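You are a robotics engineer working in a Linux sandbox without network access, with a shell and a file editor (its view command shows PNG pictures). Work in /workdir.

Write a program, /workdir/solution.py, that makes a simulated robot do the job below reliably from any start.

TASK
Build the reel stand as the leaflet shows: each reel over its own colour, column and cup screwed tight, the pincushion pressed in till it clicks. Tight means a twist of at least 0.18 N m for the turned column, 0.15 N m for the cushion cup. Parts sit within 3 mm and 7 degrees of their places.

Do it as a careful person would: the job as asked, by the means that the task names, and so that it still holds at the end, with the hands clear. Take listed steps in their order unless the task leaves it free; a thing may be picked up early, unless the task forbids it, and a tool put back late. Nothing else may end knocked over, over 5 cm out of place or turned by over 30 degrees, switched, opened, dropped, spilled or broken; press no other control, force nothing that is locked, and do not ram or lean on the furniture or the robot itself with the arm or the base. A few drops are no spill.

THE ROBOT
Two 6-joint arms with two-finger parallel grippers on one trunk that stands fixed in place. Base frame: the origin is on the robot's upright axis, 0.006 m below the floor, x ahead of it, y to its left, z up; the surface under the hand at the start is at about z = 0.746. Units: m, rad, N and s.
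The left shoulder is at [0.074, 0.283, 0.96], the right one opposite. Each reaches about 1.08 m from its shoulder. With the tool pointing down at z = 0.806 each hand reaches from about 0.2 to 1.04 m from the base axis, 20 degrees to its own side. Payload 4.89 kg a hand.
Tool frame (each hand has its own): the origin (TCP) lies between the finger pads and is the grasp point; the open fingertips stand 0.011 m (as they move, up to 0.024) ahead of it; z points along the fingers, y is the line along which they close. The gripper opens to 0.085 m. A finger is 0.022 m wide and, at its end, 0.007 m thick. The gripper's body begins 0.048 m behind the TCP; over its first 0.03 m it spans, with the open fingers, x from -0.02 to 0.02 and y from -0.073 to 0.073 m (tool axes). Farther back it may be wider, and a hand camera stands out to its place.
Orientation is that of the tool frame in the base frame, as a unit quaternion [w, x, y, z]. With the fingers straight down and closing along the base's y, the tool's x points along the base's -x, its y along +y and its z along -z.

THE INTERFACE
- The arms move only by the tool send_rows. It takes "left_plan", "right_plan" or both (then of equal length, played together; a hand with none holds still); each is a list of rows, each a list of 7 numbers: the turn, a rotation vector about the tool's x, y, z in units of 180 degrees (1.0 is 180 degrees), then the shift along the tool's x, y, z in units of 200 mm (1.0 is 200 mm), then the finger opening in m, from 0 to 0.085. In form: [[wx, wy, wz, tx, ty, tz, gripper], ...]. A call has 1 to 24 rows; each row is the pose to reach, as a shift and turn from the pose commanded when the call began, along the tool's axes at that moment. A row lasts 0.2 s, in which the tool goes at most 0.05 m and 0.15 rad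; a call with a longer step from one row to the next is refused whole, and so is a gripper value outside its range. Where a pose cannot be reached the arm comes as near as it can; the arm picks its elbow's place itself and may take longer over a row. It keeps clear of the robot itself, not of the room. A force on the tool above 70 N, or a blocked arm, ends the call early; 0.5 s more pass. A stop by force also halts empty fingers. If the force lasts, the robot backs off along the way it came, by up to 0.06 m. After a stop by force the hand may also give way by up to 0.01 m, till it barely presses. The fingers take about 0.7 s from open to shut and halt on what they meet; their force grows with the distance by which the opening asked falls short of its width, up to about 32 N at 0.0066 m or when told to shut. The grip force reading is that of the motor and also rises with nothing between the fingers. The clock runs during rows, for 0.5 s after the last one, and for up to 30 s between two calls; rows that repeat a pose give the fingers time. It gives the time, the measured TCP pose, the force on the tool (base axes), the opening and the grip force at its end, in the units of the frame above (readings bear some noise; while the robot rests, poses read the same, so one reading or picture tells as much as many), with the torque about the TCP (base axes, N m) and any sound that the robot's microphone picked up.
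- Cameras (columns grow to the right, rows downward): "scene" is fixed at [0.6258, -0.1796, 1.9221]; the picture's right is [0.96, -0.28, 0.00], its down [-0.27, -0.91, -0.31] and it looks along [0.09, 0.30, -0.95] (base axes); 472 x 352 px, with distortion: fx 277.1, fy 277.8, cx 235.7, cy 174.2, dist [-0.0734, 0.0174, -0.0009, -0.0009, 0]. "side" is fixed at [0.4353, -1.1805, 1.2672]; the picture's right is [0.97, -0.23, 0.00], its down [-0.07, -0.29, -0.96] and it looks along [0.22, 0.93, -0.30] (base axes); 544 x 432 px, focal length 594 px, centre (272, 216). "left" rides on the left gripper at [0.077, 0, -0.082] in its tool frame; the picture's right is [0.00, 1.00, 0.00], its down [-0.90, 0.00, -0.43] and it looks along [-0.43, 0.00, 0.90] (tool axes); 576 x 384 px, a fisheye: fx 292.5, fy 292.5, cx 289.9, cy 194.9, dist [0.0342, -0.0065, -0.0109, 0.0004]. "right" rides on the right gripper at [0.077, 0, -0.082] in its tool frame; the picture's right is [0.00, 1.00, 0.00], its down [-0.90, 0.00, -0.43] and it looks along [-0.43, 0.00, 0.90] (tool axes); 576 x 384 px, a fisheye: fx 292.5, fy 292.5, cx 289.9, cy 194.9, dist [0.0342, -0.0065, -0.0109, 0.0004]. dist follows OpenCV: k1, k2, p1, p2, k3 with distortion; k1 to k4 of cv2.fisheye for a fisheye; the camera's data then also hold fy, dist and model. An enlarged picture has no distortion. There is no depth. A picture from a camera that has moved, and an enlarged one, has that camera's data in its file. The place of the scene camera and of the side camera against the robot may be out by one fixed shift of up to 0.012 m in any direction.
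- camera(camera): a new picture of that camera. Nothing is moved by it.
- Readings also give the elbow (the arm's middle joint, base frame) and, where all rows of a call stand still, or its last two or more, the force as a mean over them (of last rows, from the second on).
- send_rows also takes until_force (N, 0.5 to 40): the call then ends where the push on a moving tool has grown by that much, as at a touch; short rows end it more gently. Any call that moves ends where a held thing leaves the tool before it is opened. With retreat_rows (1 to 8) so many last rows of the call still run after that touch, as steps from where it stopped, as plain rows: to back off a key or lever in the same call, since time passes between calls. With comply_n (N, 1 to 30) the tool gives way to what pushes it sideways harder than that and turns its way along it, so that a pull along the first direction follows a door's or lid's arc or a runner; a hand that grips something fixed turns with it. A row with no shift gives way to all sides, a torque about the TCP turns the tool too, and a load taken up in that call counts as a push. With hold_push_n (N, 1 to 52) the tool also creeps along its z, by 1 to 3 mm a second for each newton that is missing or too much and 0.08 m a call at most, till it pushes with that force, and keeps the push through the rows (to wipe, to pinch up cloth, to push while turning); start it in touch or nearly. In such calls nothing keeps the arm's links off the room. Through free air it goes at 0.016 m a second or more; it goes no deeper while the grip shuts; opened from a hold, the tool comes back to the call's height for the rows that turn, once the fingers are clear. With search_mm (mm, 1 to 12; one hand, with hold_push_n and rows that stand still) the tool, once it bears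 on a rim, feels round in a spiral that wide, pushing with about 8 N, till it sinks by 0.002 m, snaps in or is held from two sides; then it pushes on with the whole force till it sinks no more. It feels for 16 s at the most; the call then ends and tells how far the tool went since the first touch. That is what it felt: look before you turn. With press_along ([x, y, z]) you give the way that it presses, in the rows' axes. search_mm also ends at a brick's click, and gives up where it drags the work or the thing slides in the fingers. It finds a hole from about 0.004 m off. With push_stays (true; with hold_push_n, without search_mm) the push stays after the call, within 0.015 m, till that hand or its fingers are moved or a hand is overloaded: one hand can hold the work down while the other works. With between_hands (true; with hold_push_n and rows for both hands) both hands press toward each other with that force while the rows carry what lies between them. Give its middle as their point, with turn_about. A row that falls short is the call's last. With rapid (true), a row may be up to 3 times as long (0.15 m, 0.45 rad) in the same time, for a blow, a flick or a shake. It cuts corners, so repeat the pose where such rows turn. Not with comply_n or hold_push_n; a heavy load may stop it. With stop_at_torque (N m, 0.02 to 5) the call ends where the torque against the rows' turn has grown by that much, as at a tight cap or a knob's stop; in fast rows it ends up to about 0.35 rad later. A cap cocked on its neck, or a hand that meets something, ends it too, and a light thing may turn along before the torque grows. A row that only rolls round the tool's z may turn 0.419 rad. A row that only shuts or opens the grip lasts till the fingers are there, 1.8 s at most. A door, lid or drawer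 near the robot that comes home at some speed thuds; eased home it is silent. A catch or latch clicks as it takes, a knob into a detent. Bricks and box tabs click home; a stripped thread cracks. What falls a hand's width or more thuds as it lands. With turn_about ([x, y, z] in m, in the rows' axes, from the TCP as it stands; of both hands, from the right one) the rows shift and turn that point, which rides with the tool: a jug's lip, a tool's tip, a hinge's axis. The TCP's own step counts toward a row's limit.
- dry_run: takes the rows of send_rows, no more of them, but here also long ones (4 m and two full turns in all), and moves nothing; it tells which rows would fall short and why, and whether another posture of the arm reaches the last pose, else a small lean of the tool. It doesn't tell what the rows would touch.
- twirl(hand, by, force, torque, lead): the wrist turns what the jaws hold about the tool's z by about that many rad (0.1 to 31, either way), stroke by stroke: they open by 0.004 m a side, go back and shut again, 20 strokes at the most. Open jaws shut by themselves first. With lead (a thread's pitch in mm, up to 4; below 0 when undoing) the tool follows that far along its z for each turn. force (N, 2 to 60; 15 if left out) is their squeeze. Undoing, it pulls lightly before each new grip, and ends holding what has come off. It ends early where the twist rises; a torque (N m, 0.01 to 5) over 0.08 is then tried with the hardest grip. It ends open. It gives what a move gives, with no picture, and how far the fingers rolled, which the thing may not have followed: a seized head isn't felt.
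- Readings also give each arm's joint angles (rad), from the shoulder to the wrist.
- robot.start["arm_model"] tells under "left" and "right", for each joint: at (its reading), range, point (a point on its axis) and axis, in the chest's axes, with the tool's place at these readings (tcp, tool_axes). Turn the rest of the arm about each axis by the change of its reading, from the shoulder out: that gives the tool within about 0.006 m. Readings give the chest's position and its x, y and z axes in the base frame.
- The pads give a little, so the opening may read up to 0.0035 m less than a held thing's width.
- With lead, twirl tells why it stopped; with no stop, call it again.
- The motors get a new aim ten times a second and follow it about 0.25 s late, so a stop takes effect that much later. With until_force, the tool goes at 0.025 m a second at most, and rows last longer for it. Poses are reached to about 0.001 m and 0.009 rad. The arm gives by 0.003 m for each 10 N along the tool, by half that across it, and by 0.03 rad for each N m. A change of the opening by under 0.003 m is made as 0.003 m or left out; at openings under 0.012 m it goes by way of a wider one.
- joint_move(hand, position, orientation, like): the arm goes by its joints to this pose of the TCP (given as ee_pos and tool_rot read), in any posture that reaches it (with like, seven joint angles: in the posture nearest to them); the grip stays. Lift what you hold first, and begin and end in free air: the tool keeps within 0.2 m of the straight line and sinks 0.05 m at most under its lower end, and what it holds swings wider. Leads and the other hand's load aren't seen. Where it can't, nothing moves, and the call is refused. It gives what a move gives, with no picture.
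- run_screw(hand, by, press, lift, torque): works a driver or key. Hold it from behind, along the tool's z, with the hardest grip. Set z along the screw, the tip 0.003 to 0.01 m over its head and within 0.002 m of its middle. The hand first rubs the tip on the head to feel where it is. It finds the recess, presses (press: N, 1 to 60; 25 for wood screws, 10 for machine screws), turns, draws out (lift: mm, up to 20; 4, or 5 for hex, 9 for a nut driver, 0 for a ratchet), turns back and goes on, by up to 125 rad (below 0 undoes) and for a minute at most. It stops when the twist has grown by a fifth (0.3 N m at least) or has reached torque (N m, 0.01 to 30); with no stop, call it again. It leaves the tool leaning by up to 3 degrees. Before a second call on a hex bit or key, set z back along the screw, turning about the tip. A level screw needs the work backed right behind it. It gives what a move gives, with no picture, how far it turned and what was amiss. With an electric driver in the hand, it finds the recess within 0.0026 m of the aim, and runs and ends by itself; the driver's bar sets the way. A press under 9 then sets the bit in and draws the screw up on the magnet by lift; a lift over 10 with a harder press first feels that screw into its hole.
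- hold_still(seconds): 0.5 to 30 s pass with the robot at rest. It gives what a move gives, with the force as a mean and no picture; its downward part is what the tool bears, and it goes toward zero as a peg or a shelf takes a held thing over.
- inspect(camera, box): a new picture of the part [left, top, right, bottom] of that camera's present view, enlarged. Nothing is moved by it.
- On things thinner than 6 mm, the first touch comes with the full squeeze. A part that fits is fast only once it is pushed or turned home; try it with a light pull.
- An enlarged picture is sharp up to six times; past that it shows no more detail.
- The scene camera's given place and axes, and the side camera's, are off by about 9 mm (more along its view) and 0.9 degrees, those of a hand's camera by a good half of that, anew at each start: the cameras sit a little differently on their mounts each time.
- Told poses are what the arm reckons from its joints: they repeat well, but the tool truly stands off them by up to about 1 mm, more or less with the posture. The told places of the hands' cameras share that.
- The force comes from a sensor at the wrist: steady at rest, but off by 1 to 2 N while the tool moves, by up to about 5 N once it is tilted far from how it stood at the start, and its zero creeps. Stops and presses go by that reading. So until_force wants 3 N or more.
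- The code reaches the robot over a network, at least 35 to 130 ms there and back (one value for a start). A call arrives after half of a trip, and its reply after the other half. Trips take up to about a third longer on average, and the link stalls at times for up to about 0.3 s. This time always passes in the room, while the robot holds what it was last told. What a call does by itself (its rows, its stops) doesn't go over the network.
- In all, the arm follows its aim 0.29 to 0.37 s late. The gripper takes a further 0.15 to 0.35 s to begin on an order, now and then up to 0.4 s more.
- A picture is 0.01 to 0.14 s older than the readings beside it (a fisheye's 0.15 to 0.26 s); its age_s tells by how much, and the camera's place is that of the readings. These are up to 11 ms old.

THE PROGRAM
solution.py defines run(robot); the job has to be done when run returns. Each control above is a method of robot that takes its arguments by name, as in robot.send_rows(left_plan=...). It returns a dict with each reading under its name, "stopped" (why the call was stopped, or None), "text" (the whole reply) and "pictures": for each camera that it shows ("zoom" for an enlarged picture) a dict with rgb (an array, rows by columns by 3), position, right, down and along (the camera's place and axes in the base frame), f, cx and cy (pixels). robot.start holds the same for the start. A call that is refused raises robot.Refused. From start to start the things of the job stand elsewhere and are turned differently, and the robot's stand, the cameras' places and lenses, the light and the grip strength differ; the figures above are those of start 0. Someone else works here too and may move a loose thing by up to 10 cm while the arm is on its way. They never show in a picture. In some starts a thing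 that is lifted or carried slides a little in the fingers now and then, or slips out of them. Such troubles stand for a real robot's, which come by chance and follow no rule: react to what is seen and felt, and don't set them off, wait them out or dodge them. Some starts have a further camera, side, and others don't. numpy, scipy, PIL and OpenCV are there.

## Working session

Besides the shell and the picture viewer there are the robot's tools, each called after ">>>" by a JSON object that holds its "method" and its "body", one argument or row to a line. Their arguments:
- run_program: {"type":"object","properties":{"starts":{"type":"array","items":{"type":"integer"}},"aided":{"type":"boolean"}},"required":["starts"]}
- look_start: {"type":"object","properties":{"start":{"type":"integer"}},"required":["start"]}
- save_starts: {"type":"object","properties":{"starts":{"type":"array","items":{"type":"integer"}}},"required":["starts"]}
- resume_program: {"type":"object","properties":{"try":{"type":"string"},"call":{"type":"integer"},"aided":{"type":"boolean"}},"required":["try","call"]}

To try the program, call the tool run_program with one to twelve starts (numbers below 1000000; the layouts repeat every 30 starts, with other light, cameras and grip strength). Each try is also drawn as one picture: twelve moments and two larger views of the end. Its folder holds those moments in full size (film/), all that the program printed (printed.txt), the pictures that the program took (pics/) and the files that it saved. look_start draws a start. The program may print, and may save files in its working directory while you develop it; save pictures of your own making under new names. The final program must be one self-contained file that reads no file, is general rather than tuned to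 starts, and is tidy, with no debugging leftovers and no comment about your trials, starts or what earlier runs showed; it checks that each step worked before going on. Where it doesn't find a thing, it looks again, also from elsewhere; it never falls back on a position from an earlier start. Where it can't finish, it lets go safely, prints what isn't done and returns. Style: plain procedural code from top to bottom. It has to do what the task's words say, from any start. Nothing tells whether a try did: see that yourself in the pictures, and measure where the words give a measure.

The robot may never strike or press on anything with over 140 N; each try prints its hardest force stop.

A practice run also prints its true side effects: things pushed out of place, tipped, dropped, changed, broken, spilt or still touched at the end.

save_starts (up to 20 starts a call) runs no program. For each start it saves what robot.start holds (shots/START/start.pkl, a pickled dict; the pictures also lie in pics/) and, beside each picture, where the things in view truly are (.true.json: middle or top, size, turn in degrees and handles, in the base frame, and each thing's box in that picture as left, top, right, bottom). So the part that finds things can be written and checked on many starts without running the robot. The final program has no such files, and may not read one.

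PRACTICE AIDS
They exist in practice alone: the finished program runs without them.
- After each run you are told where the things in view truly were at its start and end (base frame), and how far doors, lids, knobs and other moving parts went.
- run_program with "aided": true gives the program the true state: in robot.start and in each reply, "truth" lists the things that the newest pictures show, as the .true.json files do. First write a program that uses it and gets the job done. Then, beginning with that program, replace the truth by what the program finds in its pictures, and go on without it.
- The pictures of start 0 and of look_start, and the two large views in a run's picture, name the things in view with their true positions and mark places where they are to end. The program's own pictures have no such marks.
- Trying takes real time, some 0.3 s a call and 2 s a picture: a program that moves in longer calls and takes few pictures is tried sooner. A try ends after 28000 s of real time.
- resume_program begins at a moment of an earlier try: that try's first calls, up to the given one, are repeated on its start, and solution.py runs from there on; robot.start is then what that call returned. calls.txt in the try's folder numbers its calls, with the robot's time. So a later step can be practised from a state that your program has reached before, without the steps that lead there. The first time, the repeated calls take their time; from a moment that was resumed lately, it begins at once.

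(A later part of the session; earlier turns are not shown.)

```bash
cd /workdir; cat > show2.py <<'E'
import pickle,json,glob,numpy as np
names=['iron foot','brass washer','reel tier','button dish','turned column','cushion cup','velvet pincushion','cotton reel','reel pin','grey work board']
T={}
for i in range(34):
    th=[]
    for f in glob.glob(f'shots/{i}/pics/*.true.json'):
        for o in json.load(open(f))['things']:
            if not any(o['name']==p['name'] and o['centre']==p['centre'] for p in th): th.append(o)
    T[i]=th
for i,th in T.items():
    pins=[o for o in th if o['name']=='reel pin']
    b=[o for o in th if o['name']=='grey work board']
    if b: b=b[0]
    elif len(pins)==4:
        a=np.radians(pins[0]['yaw']+90);c,s=np.cos(a),np.sin(a)
        m=np.mean([p['centre'] for p in pins],0)
        b=dict(yaw=pins[0]['yaw'],centre=list(np.round(m-np.array([c*.07+s*.18,s*.07-c*.18,0]),3).tolist()),foot_top_z=[round(pins[0]['foot_top_z'][0]-.0115,3)])
    else: b=dict(yaw=-90,centre=[0.8,0,0],foot_top_z=[0])
    a=np.radians(b['yaw']+90);c,s=np.cos(a),np.sin(a)
    st=pickle.load(open(f'shots/{i}/start.pkl','rb'))
    line=f"{i:2d} n{len(th)} p{len(pins)} {'S' if 'side' in st['pictures'] else '-'} B{b['centre'][:2]} {b['yaw']+90:.0f} z{b['foot_top_z'][0]} |"
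    for n in names[:8]:
        for o in th:
            if o['name']==n:
                d=np.array(o['centre'])-b['centre']
                line+=f" {n.split()[-1][:4]}({(c*d[0]+s*d[1])*100:.0f},{(-s*d[0]+c*d[1])*100:.0f}"+(f" T{o['tilt']}" if o['tilt'] else '')+")"
    print(line)
print(set((o['name'],tuple(o['size'])) for t in T.values() for o in t))
E
python3 show2.py; python3 - <<'E'
from PIL import Image
for k,rg in enumerate([range(12,24),range(22,34)]):
  for c in ['scene']:
    ims=[Image.open(f'/workdir/shots/{i}/pics/000_{c}.png') for i in rg]
    w,h=ims[0].size
    M=Image.new('RGB',(w*4,h*3))
    for i,m in enumerate(ims): M.paste(m,(i%4*w,i//4*h))
    M.save(f'/workdir/pics/m_{c}{k+1}.png')
E
```

```text
 0 n16 p4 S B[0.825, 0.082] 8 z0.746 | foot(4,-2) wash(-9,22) tier(4,31) dish(-17,38) colu(10,9 T91) cup(-8,39) pinc(-17,13 T69) reel(-3,-28) reel(-11,-36) reel(6,-39) reel(-8,-17)
 1 n16 p4 S B[0.772, 0.006] -1 z0.743 | foot(-2,-2) wash(2,16) tier(-5,45 T6) dish(-18,25) colu(11,-9 T91) cup(-15,33) pinc(-17,-7 T69) reel(11,-25) reel(-1,-25) reel(-14,-23) reel(-12,-45 T90)
 2 n16 p4 S B[0.751, 0.064] 3 z0.748 | foot(-13,2) wash(1,16) tier(-2,45 T6) dish(-13,31) colu(-15,21 T102) cup(-17,43) pinc(-7,-49 T180) reel(-0,-28) reel(17,-21 T83) reel(-3,-23) reel(9,-11)
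 3 n16 p4 S B[0.765, -0.191] -9 z0.748 | foot(-14,5 T10) wash(-13,18) tier(6,39) dish(10,24) colu(13,5 T90) cup(-18,29) pinc(-9,-12) reel(5,-38) reel(13,-6) reel(-4,-41) reel(-1,-19)
 4 n16 p4 S B[0.796, 0.256] 12 z0.746 | foot(-7,4) wash(-8,19) tier(5,27) dish(-14,41) colu(10,7 T91) cup(-17,24) pinc(2,-36) reel(-11,-34) reel(-5,-12) reel(7,-11) reel(3,-45 T90)
 5 n16 p4 S B[0.807, -0.032] -8 z0.743 | foot(-10,-7) wash(0,18) tier(4,31) dish(-12,41) colu(15,-13 T91) cup(-18,32) pinc(3,-28) reel(-1,-36) reel(-12,-33) reel(-16,-39 T90) reel(17,-22 T81)
 6 n15 p4 S B[0.731, 0.404] 34 z0.746 | foot(-7,-4) wash(-5,20) tier(8,38) dish(-17,32) colu(11,12 T91) cup(-10,42) pinc(-17,-23 T69) reel(-7,-41) reel(-6,-36) reel(-11,-16) reel(1,-36)
 7 n16 p4 S B[0.745, -0.136] -15 z0.736 | foot(-10,-4) wash(6,11) tier(-1,33) dish(-18,41) colu(11,4 T91) cup(-17,28) pinc(-6,12) reel(-11,-27) reel(-0,-33) reel(-2,-21) reel(-1,-41)
 8 n16 p4 S B[0.51, -0.001] -3 z0.745 | foot(-11,-1) wash(-15,21) tier(7,39) dish(-12,30) colu(-4,16 T91) cup(-11,44) pinc(4,-44) reel(-3,-41) reel(-13,-23) reel(-10,-30) reel(6,-31)
 9 n16 p4 S B[0.753, 0.265] 13 z0.749 | foot(3,2) wash(-1,15) tier(4,31) dish(-18,40) colu(15,-11 T82) cup(2,43) pinc(-17,-32 T69) reel(15,-26 T90) reel(8,-25) reel(-0,-38) reel(-6,-37)
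10 n16 p4 S B[0.768, 0.051] -12 z0.736 | foot(-2,3) wash(-7,-11) tier(4,31) dish(-9,29) colu(2,15 T91) cup(-10,44) pinc(6,-27) reel(-1,-34) reel(-15,-33) reel(3,-41) reel(-7,-36)
11 n16 p4 S B[0.774, 0.137] 8 z0.747 | foot(-13,-0) wash(-2,14) tier(7,34) dish(-9,24) colu(12,11 T90) cup(-14,45) pinc(-8,-25) reel(-1,-27) reel(-11,-44) reel(5,-11) reel(-7,-17)
12 n15 p4 S B[0.803, -0.153] -5 z0.745 | foot(8,10) wash(-6,20) tier(4,36) dish(-17,27) colu(-3,-12 T91) cup(-9,39) pinc(-12,-27) reel(-8,-33) reel(2,-34) reel(-15,-9) reel(-1,-23)
13 n15 p4 S B[0.755, 0.023] -11 z0.742 | foot(-7,4) wash(-15,-12 T22) tier(4,39) dish(-15,32 T14) colu(-3,15 T91) cup(-9,44) pinc(-17,-31 T69) reel(-10,-17) reel(-9,-25) reel(-6,-41) reel(2,-11)
14 n15 p4 S B[0.806, 0.052] 4 z0.748 | foot(3,10) wash(8,20) tier(6,41) dish(-9,45) colu(-3,19 T91) cup(-17,37) pinc(-21,-6 T180) reel(3,-24) reel(-10,-42) reel(-17,5 T90) reel(9,-25)
15 n16 p4 S B[0.782, -0.075] -2 z0.743 | foot(4,-3) wash(-14,20 T34) tier(5,37) dish(-9,39) colu(12,15 T90) cup(-18,36) pinc(-21,-39 T180) reel(-1,-18) reel(7,-33) reel(-15,-22) reel(-15,-11)
16 n16 p4 S B[0.582, -0.114] 11 z0.737 | foot(-14,5 T10) wash(-4,19) tier(5,35) dish(-12,45) colu(12,5 T90) cup(-18,31) pinc(6,-37) reel(-2,-12) reel(-4,-28) reel(12,-26) reel(-12,-39)
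17 n16 p4 S B[0.752, 0.176] 14 z0.745 | foot(-9,5) wash(10,4) tier(4,41) dish(-18,42) colu(-3,17 T91) cup(-4,24) pinc(5,-27) reel(-4,-12) reel(-13,-36) reel(-4,-37) reel(-9,-28)
18 n16 p4 S B[0.792, 0.077] -4 z0.734 | foot(-4,4) wash(13,8) tier(4,37) dish(-7,23) colu(-1,15 T91) cup(-17,28) pinc(-21,-9 T180) reel(-7,-13) reel(-1,-18) reel(-16,-38 T90) reel(-11,-29)
19 n15 p4 S B[0.711, -0.28] -14 z0.749 | foot(-9,10) wash(4,18) tier(-15,43 T6) dish(4,27) colu(7,12 T91) cup(-0,45 T70) pinc(-13,-18) reel(6,-37) reel(-0,-36) reel(-2,-41) reel(-3,-18)
20 n16 p4 S B[0.811, -0.117] -5 z0.732 | foot(4,7) wash(-3,19) tier(6,35) dish(-11,32) colu(6,20 T91) cup(-9,44) pinc(-8,-44) reel(-12,-17) reel(-3,-35) reel(-7,-16) reel(-12,-28)
21 n16 p4 S B[0.682, -0.053] 11 z0.749 | foot(0,3) wash(-12,15) tier(1,43 T7) dish(-9,27) colu(9,13 T91) cup(-15,40) pinc(-21,3 T180) reel(-13,-12) reel(-12,-34) reel(-3,-12) reel(-3,-39)
22 n16 p4 S B[0.742, -0.055] -5 z0.736 | foot(-8,-1) wash(-5,13) tier(6,40) dish(3,24) colu(7,-11 T91) cup(-10,32) pinc(-13,-25) reel(-16,-34 T90) reel(0,-19) reel(-7,-18) reel(-4,-42)
23 n15 p4 S B[0.715, 0.397] 32 z0.747 | foot(-9,-2) wash(11,3) tier(4,38) dish(-13,28) colu(12,10 T91) cup(11,25) pinc(-11,-35) reel(-15,-12 T21) reel(-10,-17) reel(-1,-36) reel(-5,-41)
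24 n16 p4 S B[0.762, 0.155] 11 z0.748 | foot(-12,5) wash(-2,22) tier(5,42) dish(-10,29) colu(5,13 T91) cup(-10,38) pinc(-1,-16) reel(-7,-13) reel(-16,-24 T90) reel(6,-40) reel(-0,-32)
25 n15 p4 S B[0.773, -0.006] -11 z0.737 | foot(-9,7) wash(-13,18) tier(6,40) dish(-8,46) colu(10,16 T91) cup(13,25) pinc(-2,-14) reel(1,-28) reel(10,-26) reel(5,-44 T20) reel(0,-36)
26 n16 p4 S B[0.747, -0.099] -13 z0.741 | foot(-4,-3) wash(-14,15 T34) tier(5,33) dish(-10,25) colu(8,21 T91) cup(-14,45 T70) pinc(-13,-30) reel(-8,-40) reel(-0,-16) reel(-1,-28) reel(7,-45 T90)
27 n16 p4 S B[0.762, -0.22] -10 z0.741 | foot(-12,1) wash(-7,-11) tier(4,31) dish(1,45) colu(-7,22 T91) cup(-13,45 T69) pinc(-10,-39) reel(10,-25) reel(4,-11) reel(-2,-31) reel(-3,-22)
28 n15 p4 S B[0.817, 0.002] 3 z0.732 | foot(-9,0) wash(-1,18) tier(2,43 T7) dish(-8,23) colu(8,-12 T91) cup(-15,28) pinc(-15,-30 T18) reel(-2,-45 T90) reel(9,-27) reel(-3,-23) reel(-15,-40)
29 n16 p4 S B[0.634, 0.073] -15 z0.747 | foot(-15,1 T10) wash(5,19) tier(7,36) dish(-10,29) colu(15,17 T100) cup(-6,44) pinc(-2,-40) reel(-0,-31) reel(-12,-44 T23) reel(7,-45 T90) reel(17,-25 T90)
30 n16 p4 S B[0.825, 0.082] 8 z0.74 | foot(4,-2) wash(-9,22) tier(4,31) dish(-17,38) colu(10,9 T91) cup(-8,39) pinc(-17,13 T69) reel(-3,-28) reel(-11,-36) reel(6,-39) reel(-8,-17)
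31 n16 p4 S B[0.772, 0.007] -1 z0.73 | foot(-2,-2) wash(2,16) tier(-5,45 T6) dish(-18,25) colu(11,-9 T91) cup(-15,33) pinc(-17,-7 T69) reel(11,-25) reel(-1,-25) reel(-14,-23) reel(-12,-45 T90)
32 n16 p4 S B[0.751, 0.064] 3 z0.736 | foot(-13,2) wash(1,16) tier(-2,45 T6) dish(-13,31) colu(-15,21 T102) cup(-17,43) pinc(-7,-49 T180) reel(-0,-28) reel(17,-21 T83) reel(-3,-23) reel(9,-11)
33 n16 p4 S B[0.765, -0.191] -9 z0.731 | foot(-14,5 T10) wash(-13,18) tier(6,39) dish(10,24) colu(13,5 T90) cup(-18,29) pinc(-9,-12) reel(5,-38) reel(13,-6) reel(-4,-41) reel(-1,-19)Traceback (most recent call last):
  File "/workdir/show2.py", line 28, in <module>
    print(set((o['name'],tuple(o['size'])) for t in T.values() for o in t))
          ~~~^^^^^^^^^^^^^^^^^^^^^^^^^^^^^^^^^^^^^^^^^^^^^^^^^^^^^^^^^^^^^
  File "/workdir/show2.py", line 28, in <genexpr>
    print(set((o['name'],tuple(o['size'])) for t in T.values() for o in t))
                               ~^^^^^^^^
KeyError: 'size'
```

View /workdir/pics/m_scene1.png

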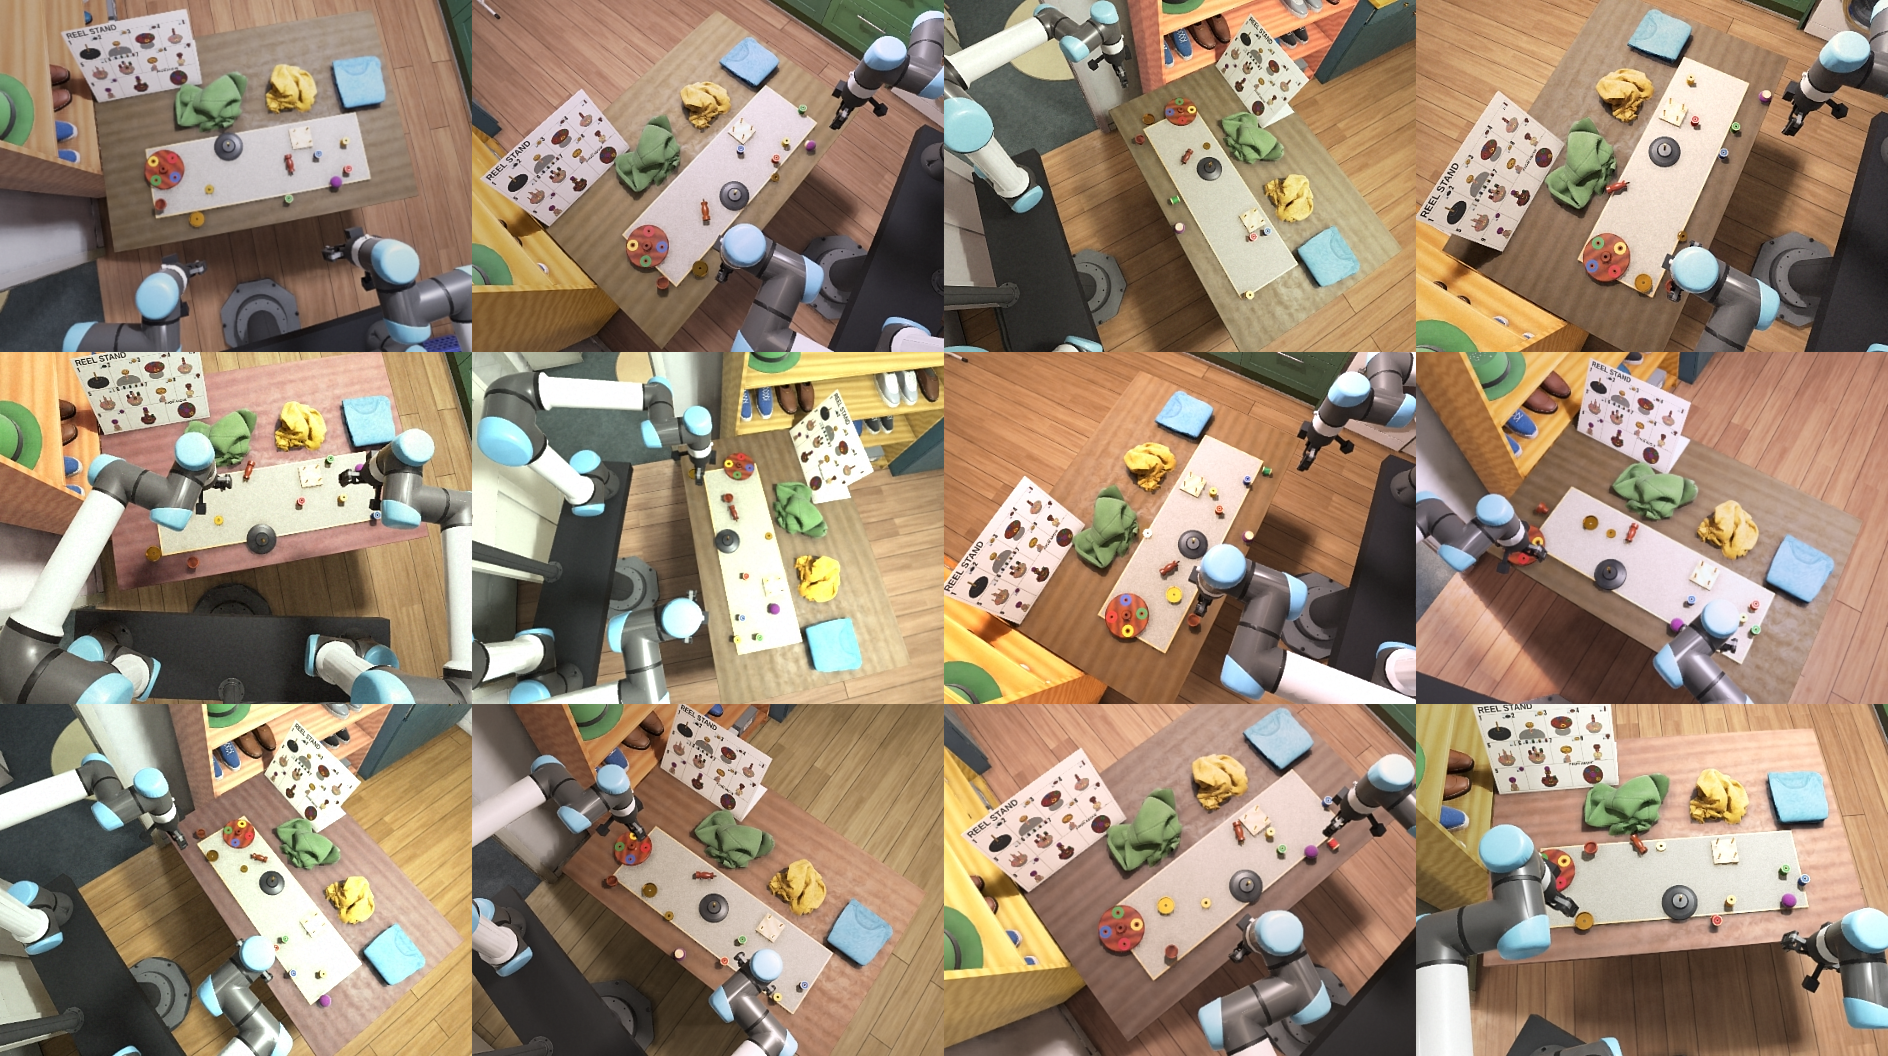

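```bash
cd /workdir; mkdir -p dev; cat > dev/base0.py <<'E'
import pickle
import numpy as np, cv2
from scipy.spatial.transform import Rotation as Rot

S = {}
def note(r):
    S['r'] = r
    return r
def pose(h):
    r = S['r']; q = r[h + '_tool_rot']
    return np.array(r[h + '_ee_pos']), Rot.from_quat([q[1], q[2], q[3], q[0]]).as_matrix()
def down(yaw=0.0, pitch=0.0):
    return Rot.from_euler('z', yaw).as_matrix() @ Rot.from_euler('y', -pitch).as_matrix() @ np.diag([-1., 1, -1])
def move(h, p, R, g=None, v=0.045, w=0.14, **kw):
    if g is not None: S['g' + h] = g
    g = S.get('g' + h, 0.085)
    p0, R0 = S.get('c' + h) or pose(h)
    p = np.array(p, float)
    rv = Rot.from_matrix(R0.T @ R).as_rotvec()
    n = int(max(1, np.ceil(np.linalg.norm(p - p0) / v), np.ceil(np.linalg.norm(rv) / w)))
    ps = [(p0 + (p - p0) * k / n, R0 @ Rot.from_rotvec(rv * k / n).as_matrix()) for k in range(1, n + 1)]
    for i in range(0, n, 24):
        rows = [[*(Rot.from_matrix(R0.T @ Q).as_rotvec() / np.pi), *(R0.T @ (q - p0) / .2), g] for q, Q in ps[i:i + 24]]
        r = note(S['robot'].send_rows(**{h + '_plan': [[float(x) for x in a] for a in rows]}, **kw))
        p0, R0 = ps[i:i + 24][-1]
        S['c' + h] = (p0, R0)
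        if r['stopped'] or np.linalg.norm(pose(h)[0] - p0) > .004:
            print('STOP', r['stopped'], r['text'][:300]); S['c' + h] = None
            break
    return r
def project(c, P):
    d = np.asarray(P, float) - c['position']
    x, y, z = d @ c['right'], d @ c['down'], d @ c['along']
    k = c.get('dist'); m = c.get('model')
    if m == 'fisheye':
        r = np.hypot(x, y) + 1e-12; t = np.arctan2(r, z)
        s = t * (1 + k[0] * t**2 + k[1] * t**4 + k[2] * t**6 + k[3] * t**8) / r
        a, b = x * s, y * s
    else:
        a, b = x / z, y / z
        if k is not None:
            r2 = a * a + b * b; s = 1 + k[0] * r2 + k[1] * r2**2 + k[4] * r2**3
            a, b = a * s + 2 * k[2] * a * b + k[3] * (r2 + 2 * a * a), b * s + k[2] * (r2 + 2 * b * b) + 2 * k[3] * a * b
    return np.stack([c['f'] * a + c['cx'], c.get('fy', c['f']) * b + c['cy']], -1)
E
cat dev/base0.py > solution.py; cat >> solution.py <<'E'
def run(robot):
    S['robot'] = robot; note(robot.start)
    print([m for m in dir(robot) if not m.startswith('_')])
    T = robot.start['truth']; print(T)
    r = robot.inspect(camera='side', box=[325, 100, 465, 210]); print(r['text'], {k: (v if k != 'rgb' else v.shape) for k, v in r['pictures']['zoom'].items()})
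    r = robot.inspect(camera='scene', box=[265, 10, 375, 130]); print(r['text'], {k: (v if k != 'rgb' else v.shape) for k, v in r['pictures']['zoom'].items()})
    r = robot.inspect(camera='scene', box=[180, 100, 290, 190])
    r = move('left', [0.93, 0.52, 1.12], down(0.15, 0.55)); print(r['text'], list(r['pictures']), list(r))
    r = robot.camera(camera='left')
    r = robot.inspect(camera='left', box=[100, 40, 476, 300]); print(r['text'], {k: (v if k != 'rgb' else v.shape) for k, v in r['pictures']['zoom'].items()})
E
```

```text
(no output)
```

>>> {"method": "run_program", "body": {
  "starts": [0],
  "aided": true
}}

```text
start 0: the program ran to its end; ended at 3 s after 6 calls; force stops 0; side effects: none; picture: runs/003_start0/film.png
truly, at the start (base frame, m): iron foot middle [0.868, 0.067, 0.792], turned 41.0 degrees; brass washer middle [0.706, 0.289, 0.761], turned 89.0 degrees; reel tier middle [0.821, 0.394, 0.77], turned -82.0 degrees; button dish middle [0.601, 0.433, 0.753], turned 66.0 degrees; reel pin middle [0.891, -0.065, 0.785], turned -82.0 degrees; cotton reel middle [0.835, -0.201, 0.773], turned 166.0 degrees; reel pin middle [0.941, -0.058, 0.785], turned -82.0 degrees; cotton reel middle [0.763, -0.288, 0.773], turned 144.0 degrees; reel pin middle [0.898, -0.115, 0.785], turned -82.0 degrees; cotton reel middle [0.943, -0.297, 0.773], turned -80.0 degrees; reel pin middle [0.948, -0.108, 0.785], turned -82.0 degrees; cotton reel middle [0.766, -0.094, 0.773], turned 138.0 degrees; turned column middle [0.915, 0.188, 0.77], turned -91.0 degrees; cushion cup middle [0.692, 0.456, 0.774], turned 24.0 degrees; velvet pincushion middle [0.637, 0.185, 0.767], turned -36.0 degrees; grey work board middle [0.825, 0.082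, 0.757], turned -82.0 degrees
truly, at the end (base frame, m): iron foot middle [0.868, 0.067, 0.792], turned 41.0 degrees; brass washer middle [0.706, 0.289, 0.761], turned 89.0 degrees; reel tier middle [0.821, 0.394, 0.77], turned -82.0 degrees; button dish middle [0.601, 0.433, 0.753], turned 66.0 degrees; reel pin middle [0.891, -0.065, 0.785], turned -82.0 degrees; cotton reel middle [0.835, -0.201, 0.773], turned 166.0 degrees; reel pin middle [0.941, -0.058, 0.785], turned -82.0 degrees; cotton reel middle [0.763, -0.288, 0.773], turned 144.0 degrees; reel pin middle [0.898, -0.115, 0.785], turned -82.0 degrees; cotton reel middle [0.943, -0.297, 0.773], turned -80.0 degrees; reel pin middle [0.948, -0.108, 0.785], turned -82.0 degrees; cotton reel middle [0.766, -0.094, 0.773], turned 138.0 degrees; turned column middle [0.915, 0.188, 0.77], turned -91.0 degrees; cushion cup middle [0.692, 0.456, 0.774], turned 24.0 degrees; velvet pincushion middle [0.637, 0.185, 0.767], turned -36.0 degrees; felt hat middle [0.951, 0.904, 1.112], turned 9.0 degrees
size': [0.042, 0.042, 0.036], 'yaw': 24.0, 'tilt': 0, 'foot_top_z': [0.756, 0.792]}, {'name': 'velvet pincushion', 'centre': [0.637, 0.185, 0.767], 'size': [0.046, 0.044, 0.036], 'yaw': -36.0, 'tilt': 69, 'foot_top_z': [0.734, 0.8]}, {'name': 'grey work board', 'centre': [0.825, 0.082, 0.757], 'size': [0.84, 0.27, 0.022], 'yaw': -82.0, 'tilt': 0, 'foot_top_z': [0.746, 0.768]}]
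3.89 times; it has an f, cx and cy of its own {'position': array([ 0.4353, -1.1805,  1.2672]), 'right': array([ 0.9731, -0.2303,  0.    ]), 'down': array([-0.068 , -0.2875, -0.9554]), 'along': array([ 0.22  ,  0.9297, -0.2954]), 'f': 2306.0, 'cx': -205.9, 'cy': 453.0, 'age_s': 0.042, 'rgb': (432, 544, 3)}
2.78 times; it has an f, cx and cy of its own {'position': array([ 0.6258, -0.1796,  1.9221]), 'right': array([ 0.9595, -0.2817,  0.    ]), 'down': array([-0.2674, -0.9108, -0.3147]), 'along': array([ 0.0887,  0.3019, -0.9492]), 'f': 769.9, 'cx': -6.7, 'cy': 473.5, 'age_s': 0.045, 'rgb': (351, 472, 3)}
clock: 3.0
left_ee_pos: [0.9301, 0.5202, 1.1194]
left_tool_rot: [0.268, -0.072, 0.96, 0.021]
left_wrist_force: [-1.9, 0.1, -0.2]
left_ft_torque: [-0.01, -0.19, -0.04]
left_opening: 0.0852
left_gripper_force: 0.0
left_joint angles: [-0.288, 0.661, 0.0, 0.96, 2.162, 1.501, -0.119]
left_elbow: [0.3131, 0.487, 1.295]
right_ee_pos: [0.6357, -0.2152, 1.0037]
right_tool_rot: [0.0, 0.0, 1.0, 0.0]
right_wrist_force: [0.0, 0.1, -0.3]
right_ft_torque: [-0.01, -0.01, 0.01]
right_opening: 0.0852
right_gripper_force: 0.1
right_joint angles: [0.12, 0.293, 0.0, 1.59, 1.885, 1.571, 0.12]
right_elbow: [0.1809, -0.3981, 1.3671]
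left joints allow a turn about the tool's z of: [2.793, -3.142]
chest position: [0.0, -0.0001, 0.96]
chest axes: [[1.0, 0.0, 0.0], [0.0, 1.0, 0.0], [0.0, 0.0, 1.0]] [] ['stopped', 'text', 'clock', 'left_ee_pos', 'left_tool_rot', 'left_wrist_force', 'left_ft_torque', 'left_opening', 'left_gripper_force', 'left_joint angles', 'left_elbow', 'right_ee_pos', 'right_tool_rot', 'right_wrist_force', 'right_ft_torque', 'right_opening', 'right_gripper_force', 'right_joint angles', 'right_elbow', "left joints allow a turn about the tool's z of", 'chest position', 'chest axes', 'truth', 'pictures']
1.19 times; it has an f, cx and cy of its own {'position': array([0.8253, 0.5041, 1.1497]), 'right': array([-0.1499,  0.9887,  0.0012]), 'down': array([0.5406, 0.0809, 0.8374]), 'along': array([ 0.8278,  0.1261, -0.5466]), 'f': 348.9, 'cx': 291.8, 'cy': 331.1, 'age_s': 0.19, 'rgb': (576, 576, 3)}
```

```bash
cd /workdir; ls -R runs | head -50; cat runs/003_start0/calls.txt | cut -c1-200; head -c 400 runs/003_start0/printed.txt
cat > dev/mont.py <<'E'
import sys
from PIL import Image, ImageDraw
# usage: mont.py out cols scale files...
out,cols,sc=sys.argv[1],int(sys.argv[2]),float(sys.argv[3])
fs=sys.argv[4:]
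ims=[Image.open(f).convert('RGB') for f in fs]
ims=[m.resize((int(m.width*sc),int(m.height*sc)),Image.LANCZOS) for m in ims]
w=max(m.width for m in ims);h=max(m.height for m in ims)
M=Image.new('RGB',(w*min(cols,len(ims)),h*((len(ims)+cols-1)//cols)))
d=ImageDraw.Draw(M)
for i,m in enumerate(ims):
    M.paste(m,(i%cols*w,i//cols*h)); d.text((i%cols*w+3,i//cols*h+3),fs[i].split('/')[-1][:-4],fill=(0,255,255))
M.save(out)
E
python3 dev/mont.py pics/a.png 3 1 runs/003_start0/pics/00[1-9]*.png
```

```text
runs:
003_start0

runs/003_start0:
calls.txt
film
film.png
pics
printed.txt
solution.py

runs/003_start0/film:
00_0s.png
01_0s.png
02_0s.png
03_0s.png
04_0s.png
05_0s.png
06_3s.png
07_3s.png
08_3s.png
09_3s.png
10_3s.png
11_3s.png

runs/003_start0/pics:
000_left.json
000_left.png
000_right.json
000_right.png
000_scene.json
000_scene.png
000_side.json
000_side.png
001_zoom.json
001_zoom.png
002_zoom.json
002_zoom.png
003_zoom.json
003_zoom.png
005_left.json
005_left.png
006_zoom.json
006_zoom.png
1 0.1 s inspect
2 0.1 s inspect
3 0.2 s inspect
4 3.0 s send_rows
5 3.0 s camera
6 3.1 s inspect
['Refused', 'start']
[{'name': 'iron foot', 'centre': [0.868, 0.067, 0.792], 'size': [0.112, 0.112, 0.071], 'yaw': 41.0, 'tilt': 0, 'foot_top_z': [0.756, 0.827]}, {'name': 'brass washer', 'centre': [0.706, 0.289, 0.761], 'size': [0.034, 0.034, 0.009], 'yaw': 89.0, 'tilt': 0, 'foot_top_z': [0.756, 0.765]}, {'name': 'reel tier', 'centre': [0.821, 0.394, 0.77], 'size': [0.151, 0.151, 0.028], 'yaw': -
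```

View /workdir/pics/a.png

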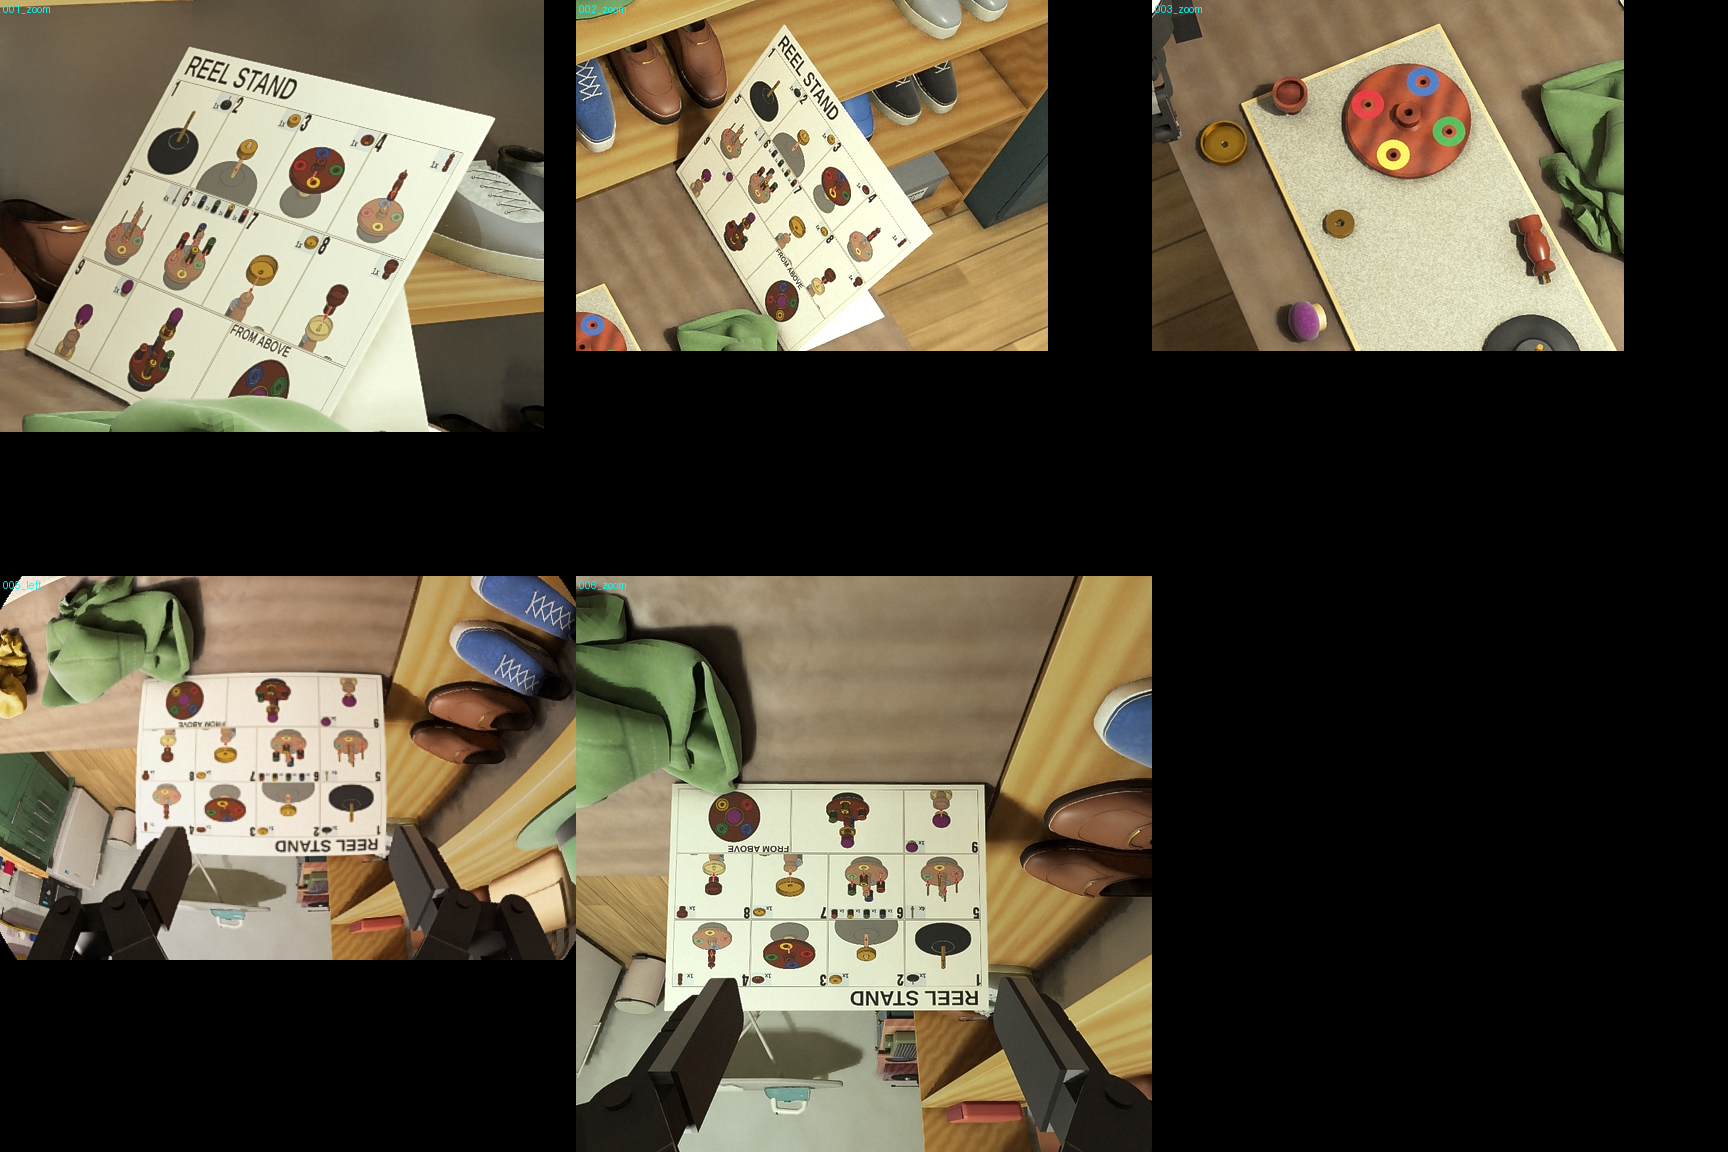

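```bash
cd /workdir; cat >> dev/base0.py <<'E'
def zoom(cam, P, rad, tag=None):
    robot = S['robot']
    if cam in ('left', 'right'):
        c = dict(robot.start['pictures'][cam]) if cam in robot.start['pictures'] else dict(robot.camera(camera=cam)['pictures'][cam])
        p, R = pose(cam)
        c.update(position=p + R @ [.077, 0, -.082], right=R @ [0, 1, 0], down=R @ [-.9025, 0, -.4308], along=R @ [-.4308, 0, .9025])
    else:
        c = robot.start['pictures'][cam] if cam in robot.start['pictures'] else robot.camera(camera=cam)['pictures'][cam]
    u = project(c, P); s = c['f'] * rad / np.linalg.norm(np.array(P) - c['position'])
    H, W = c['rgb'].shape[:2]
    z = robot.inspect(camera=cam, box=[max(0, int(u[0] - s)), max(0, int(u[1] - s)), min(W, int(u[0] + s)), min(H, int(u[1] + s))])
    print(tag, z['text'], z['pictures']['zoom']['f'], z['pictures']['zoom']['rgb'].shape)
    return z['pictures']['zoom']
def look(h, P, dist, yaw, pitch, rad, tag=None):
    R = down(yaw, pitch)
    c = np.array(P) - dist * (R @ [-.25, 0, .968])
    move(h, c - R @ [.077, 0, -.082], R)
    return zoom(h, P, rad, tag)
E
cat dev/base0.py > solution.py; cat >> solution.py <<'E'
def run(robot):
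    S['robot'] = robot; note(robot.start)
    T = {}
    for o in robot.start['truth']: T.setdefault(o['name'].split()[-1], []).append(np.array(o['centre']))
    for n in ['foot', 'washer', 'tier', 'dish', 'column', 'cup', 'pincushion', 'reel', 'pin']:
        zoom('side', T[n][0], .08, 'side ' + n)
    move('left', [0.93, 0.52, 1.12], down(0.15, 0.55))
    for b in ([265, 190, 390, 280], [135, 190, 270, 280], [265, 100, 390, 210], [135, 100, 270, 210]):
        robot.inspect(camera='left', box=b)
    move('left', [0.7, 0.35, 1.0], down())
    for n, rad in [('foot', .07), ('washer', .03), ('tier', .09), ('dish', .04), ('column', .05), ('cup', .035), ('pincushion', .035)]:
        look('left', T[n][0], .2, 0, -.25, rad, 'top ' + n)
        look('left', T[n][0], .22, 0, .6, rad, 'obl ' + n)
    move('left', [0.55, 0.35, 1.05], down())
    for n, rad in [('reel', .03), ('pin', .04)]:
        look('right', T[n][0], .2, 0, -.25, rad, 'top ' + n)
        look('right', T[n][0], .22, 0, .6, rad, 'obl ' + n)
E
```

```text
(no output)
```

>>> {"method": "run_program", "body": {
  "starts": [0],
  "aided": true
}}

```text
start 0: the program ran to its end; ended at 49 s after 52 calls; force stops 0; side effects: none; picture: runs/004_start0/film.png
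truly, at the start (base frame, m): iron foot middle [0.868, 0.067, 0.792], turned 41.0 degrees; brass washer middle [0.706, 0.289, 0.761], turned 89.0 degrees; reel tier middle [0.821, 0.394, 0.77], turned -82.0 degrees; button dish middle [0.601, 0.433, 0.753], turned 66.0 degrees; reel pin middle [0.891, -0.065, 0.785], turned -82.0 degrees; cotton reel middle [0.835, -0.201, 0.773], turned 166.0 degrees; reel pin middle [0.941, -0.058, 0.785], turned -82.0 degrees; cotton reel middle [0.763, -0.288, 0.773], turned 144.0 degrees; reel pin middle [0.898, -0.115, 0.785], turned -82.0 degrees; cotton reel middle [0.943, -0.297, 0.773], turned -80.0 degrees; reel pin middle [0.948, -0.108, 0.785], turned -82.0 degrees; cotton reel middle [0.766, -0.094, 0.773], turned 138.0 degrees; turned column middle [0.915, 0.188, 0.77], turned -91.0 degrees; cushion cup middle [0.692, 0.456, 0.774], turned 24.0 degrees; velvet pincushion middle [0.637, 0.185, 0.767], turned -36.0 degrees; grey work board middle [0.825, 0.082, 0.757], turned -82.0 degrees
truly, at the end (base frame, m): iron foot middle [0.868, 0.067, 0.792], turned 41.0 degrees; brass washer middle [0.706, 0.289, 0.761], turned 89.0 degrees; reel tier middle [0.821, 0.394, 0.77], turned -82.0 degrees; button dish middle [0.601, 0.433, 0.753], turned 66.0 degrees; reel pin middle [0.891, -0.065, 0.785], turned -82.0 degrees; cotton reel middle [0.835, -0.201, 0.773], turned 166.0 degrees; reel pin middle [0.941, -0.058, 0.785], turned -82.0 degrees; cotton reel middle [0.763, -0.288, 0.773], turned 144.0 degrees; reel pin middle [0.898, -0.115, 0.785], turned -82.0 degrees; cotton reel middle [0.943, -0.297, 0.773], turned -80.0 degrees; reel pin middle [0.948, -0.108, 0.785], turned -82.0 degrees; cotton reel middle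 [0.766, -0.094, 0.773], turned 138.0 degrees; turned column middle [0.915, 0.188, 0.77], turned -91.0 degrees; cushion cup middle [0.692, 0.456, 0.774], turned 24.0 degrees; velvet pincushion middle [0.637, 0.185, 0.767], turned -36.0 degrees; grey work board middle [0.825, 0.082, 0.757], turned -82.0 degrees
5, -0.5, 0.6]
left_ft_torque: [0.07, 0.1, -0.02]
left_opening: 0.0852
left_gripper_force: 0.1
left_joint angles: [0.171, 1.265, 0.0, 0.079, 1.164, 1.539, 0.171]
left_elbow: [0.4579, 0.34
top foot 2.93 times; it has an f, cx and cy of its own 856.1 (576, 576, 3)
obl foot 2.75 times; it has an f, cx and cy of its own 805.3 (576, 576, 3)
top washer 6.22 times; it has an f, cx and cy of its own 1818.4 (576, 576, 3)
obl washer 6.95 times; it has an f, cx and cy of its own 2033.5 (576, 576, 3)
top tier 1.75 times; it has an f, cx and cy of its own 512.8 (576, 576, 3)
obl tier 2.01 times; it has an f, cx and cy of its own 587.3 (576, 576, 3)
top dish 4.62 times; it has an f, cx and cy of its own 1352.8 (576, 576, 3)
obl dish 5.08 times; it has an f, cx and cy of its own 1487.0 (576, 576, 3)
STOP None clock: 26.9
left_ee_pos: [0.9125, 0.2203, 0.8706]
left_tool_rot: [-0.069, 0.0, 0.998, -0.003]
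left_wrist_force: [0.2, -0.5, 0.0]
left_ft_torque: [0.07, 0.05, -0.03]
left_opening: 0.0852
left_gripper_force: 0.1
left_joint angles: [0.072, 1.312, 0.0, 0.117, 1.292, 1.557, 0.072]
left_elbow: [0.4689, 0.
top column 3.79 times; it has an f, cx and cy of its own 1107.6 (576, 576, 3)
obl column 4.04 times; it has an f, cx and cy of its own 1181.7 (576, 576, 3)
top cup 5.38 times; it has an f, cx and cy of its own 1574.2 (576, 576, 3)
obl cup 5.86 times; it has an f, cx and cy of its own 1714.4 (576, 576, 3)
top pincushion 5.34 times; it has an f, cx and cy of its own 1560.8 (576, 576, 3)
obl pincushion 5.86 times; it has an f, cx and cy of its own 1714.4 (576, 576, 3)
STOP None clock: 42.7
left_ee_pos: [0.5512, 0.3501, 1.0525]
left_tool_rot: [0.001, 0.001, 1.0, 0.001]
left_wrist_force: [0.4, 0.0, -0.2]
left_ft_torque: [0.0, 0.09, -0.01]
left_opening: 0.0852
left_gripper_force: 0.1
left_joint angles: [-0.131, -0.01, 0.0, 1.813, 1.806, 1.573, -0.134]
left_elbow: [0.0571, 0.4
top reel 6.45 times; it has an f, cx and cy of its own 1887.6 (576, 576, 3)
obl reel 6.88 times; it has an f, cx and cy of its own 2011.3 (576, 576, 3)
STOP None clock: 47.1
left_ee_pos: [0.5511, 0.35, 1.0525]
left_tool_rot: [0.001, 0.002, 1.0, 0.001]
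left_wrist_force: [-0.3, 0.0, -0.1]
left_ft_torque: [0.02, 0.0, -0.02]
left_opening: 0.0852
left_gripper_force: 0.0
left_joint angles: [-0.131, -0.01, 0.0, 1.813, 1.806, 1.573, -0.134]
left_elbow: [0.0571, 0.41
top pin 4.62 times; it has an f, cx and cy of its own 1352.8 (576, 576, 3)
obl pin 5.16 times; it has an f, cx and cy of its own 1507.9 (576, 576, 3)
```

```bash
cd /workdir; F=($(ls runs/004_start0/pics/*zoom.png)); echo ${#F[@]}; python3 dev/mont.py pics/a.png 3 1 ${F[@]:0:9}; python3 dev/mont.py pics/b.png 2 1.2 ${F[12]} ${F[11]} ${F[10]} ${F[9]}; python3 -c "
from PIL import Image
Image.open('pics/b.png').rotate(180).save('pics/b.png')"; python3 dev/mont.py pics/c.png 6 0.55 ${F[@]:13:18}; grep -v "^left_\|^right_\|^chest" runs/004_start0/printed.txt | head -20
```

```text
31
side foot 6.45 times; it has an f, cx and cy of its own 3826.5 (432, 544, 3)
side washer 7.20 times; it has an f, cx and cy of its own 4272.9 (432, 544, 3)
side tier 7.71 times; it has an f, cx and cy of its own 4578.1 (432, 544, 3)
side dish 7.71 times; it has an f, cx and cy of its own 4578.1 (432, 544, 3)
side column 6.97 times; it has an f, cx and cy of its own 4135.0 (432, 544, 3)
side cup 7.85 times; it has an f, cx and cy of its own 4661.3 (432, 544, 3)
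side pincushion 6.65 times; it has an f, cx and cy of its own 3944.2 (432, 544, 3)
side reel 5.33 times; it has an f, cx and cy of its own 3165.1 (432, 544, 3)
side pin 5.84 times; it has an f, cx and cy of its own 3464.5 (432, 544, 3)
STOP None clock: 8.3
top foot 2.93 times; it has an f, cx and cy of its own 856.1 (576, 576, 3)
obl foot 2.75 times; it has an f, cx and cy of its own 805.3 (576, 576, 3)
top washer 6.22 times; it has an f, cx and cy of its own 1818.4 (576, 576, 3)
obl washer 6.95 times; it has an f, cx and cy of its own 2033.5 (576, 576, 3)
top tier 1.75 times; it has an f, cx and cy of its own 512.8 (576, 576, 3)
obl tier 2.01 times; it has an f, cx and cy of its own 587.3 (576, 576, 3)
top dish 4.62 times; it has an f, cx and cy of its own 1352.8 (576, 576, 3)
obl dish 5.08 times; it has an f, cx and cy of its own 1487.0 (576, 576, 3)
STOP None clock: 26.9
top column 3.79 times; it has an f, cx and cy of its own 1107.6 (576, 576, 3)
```

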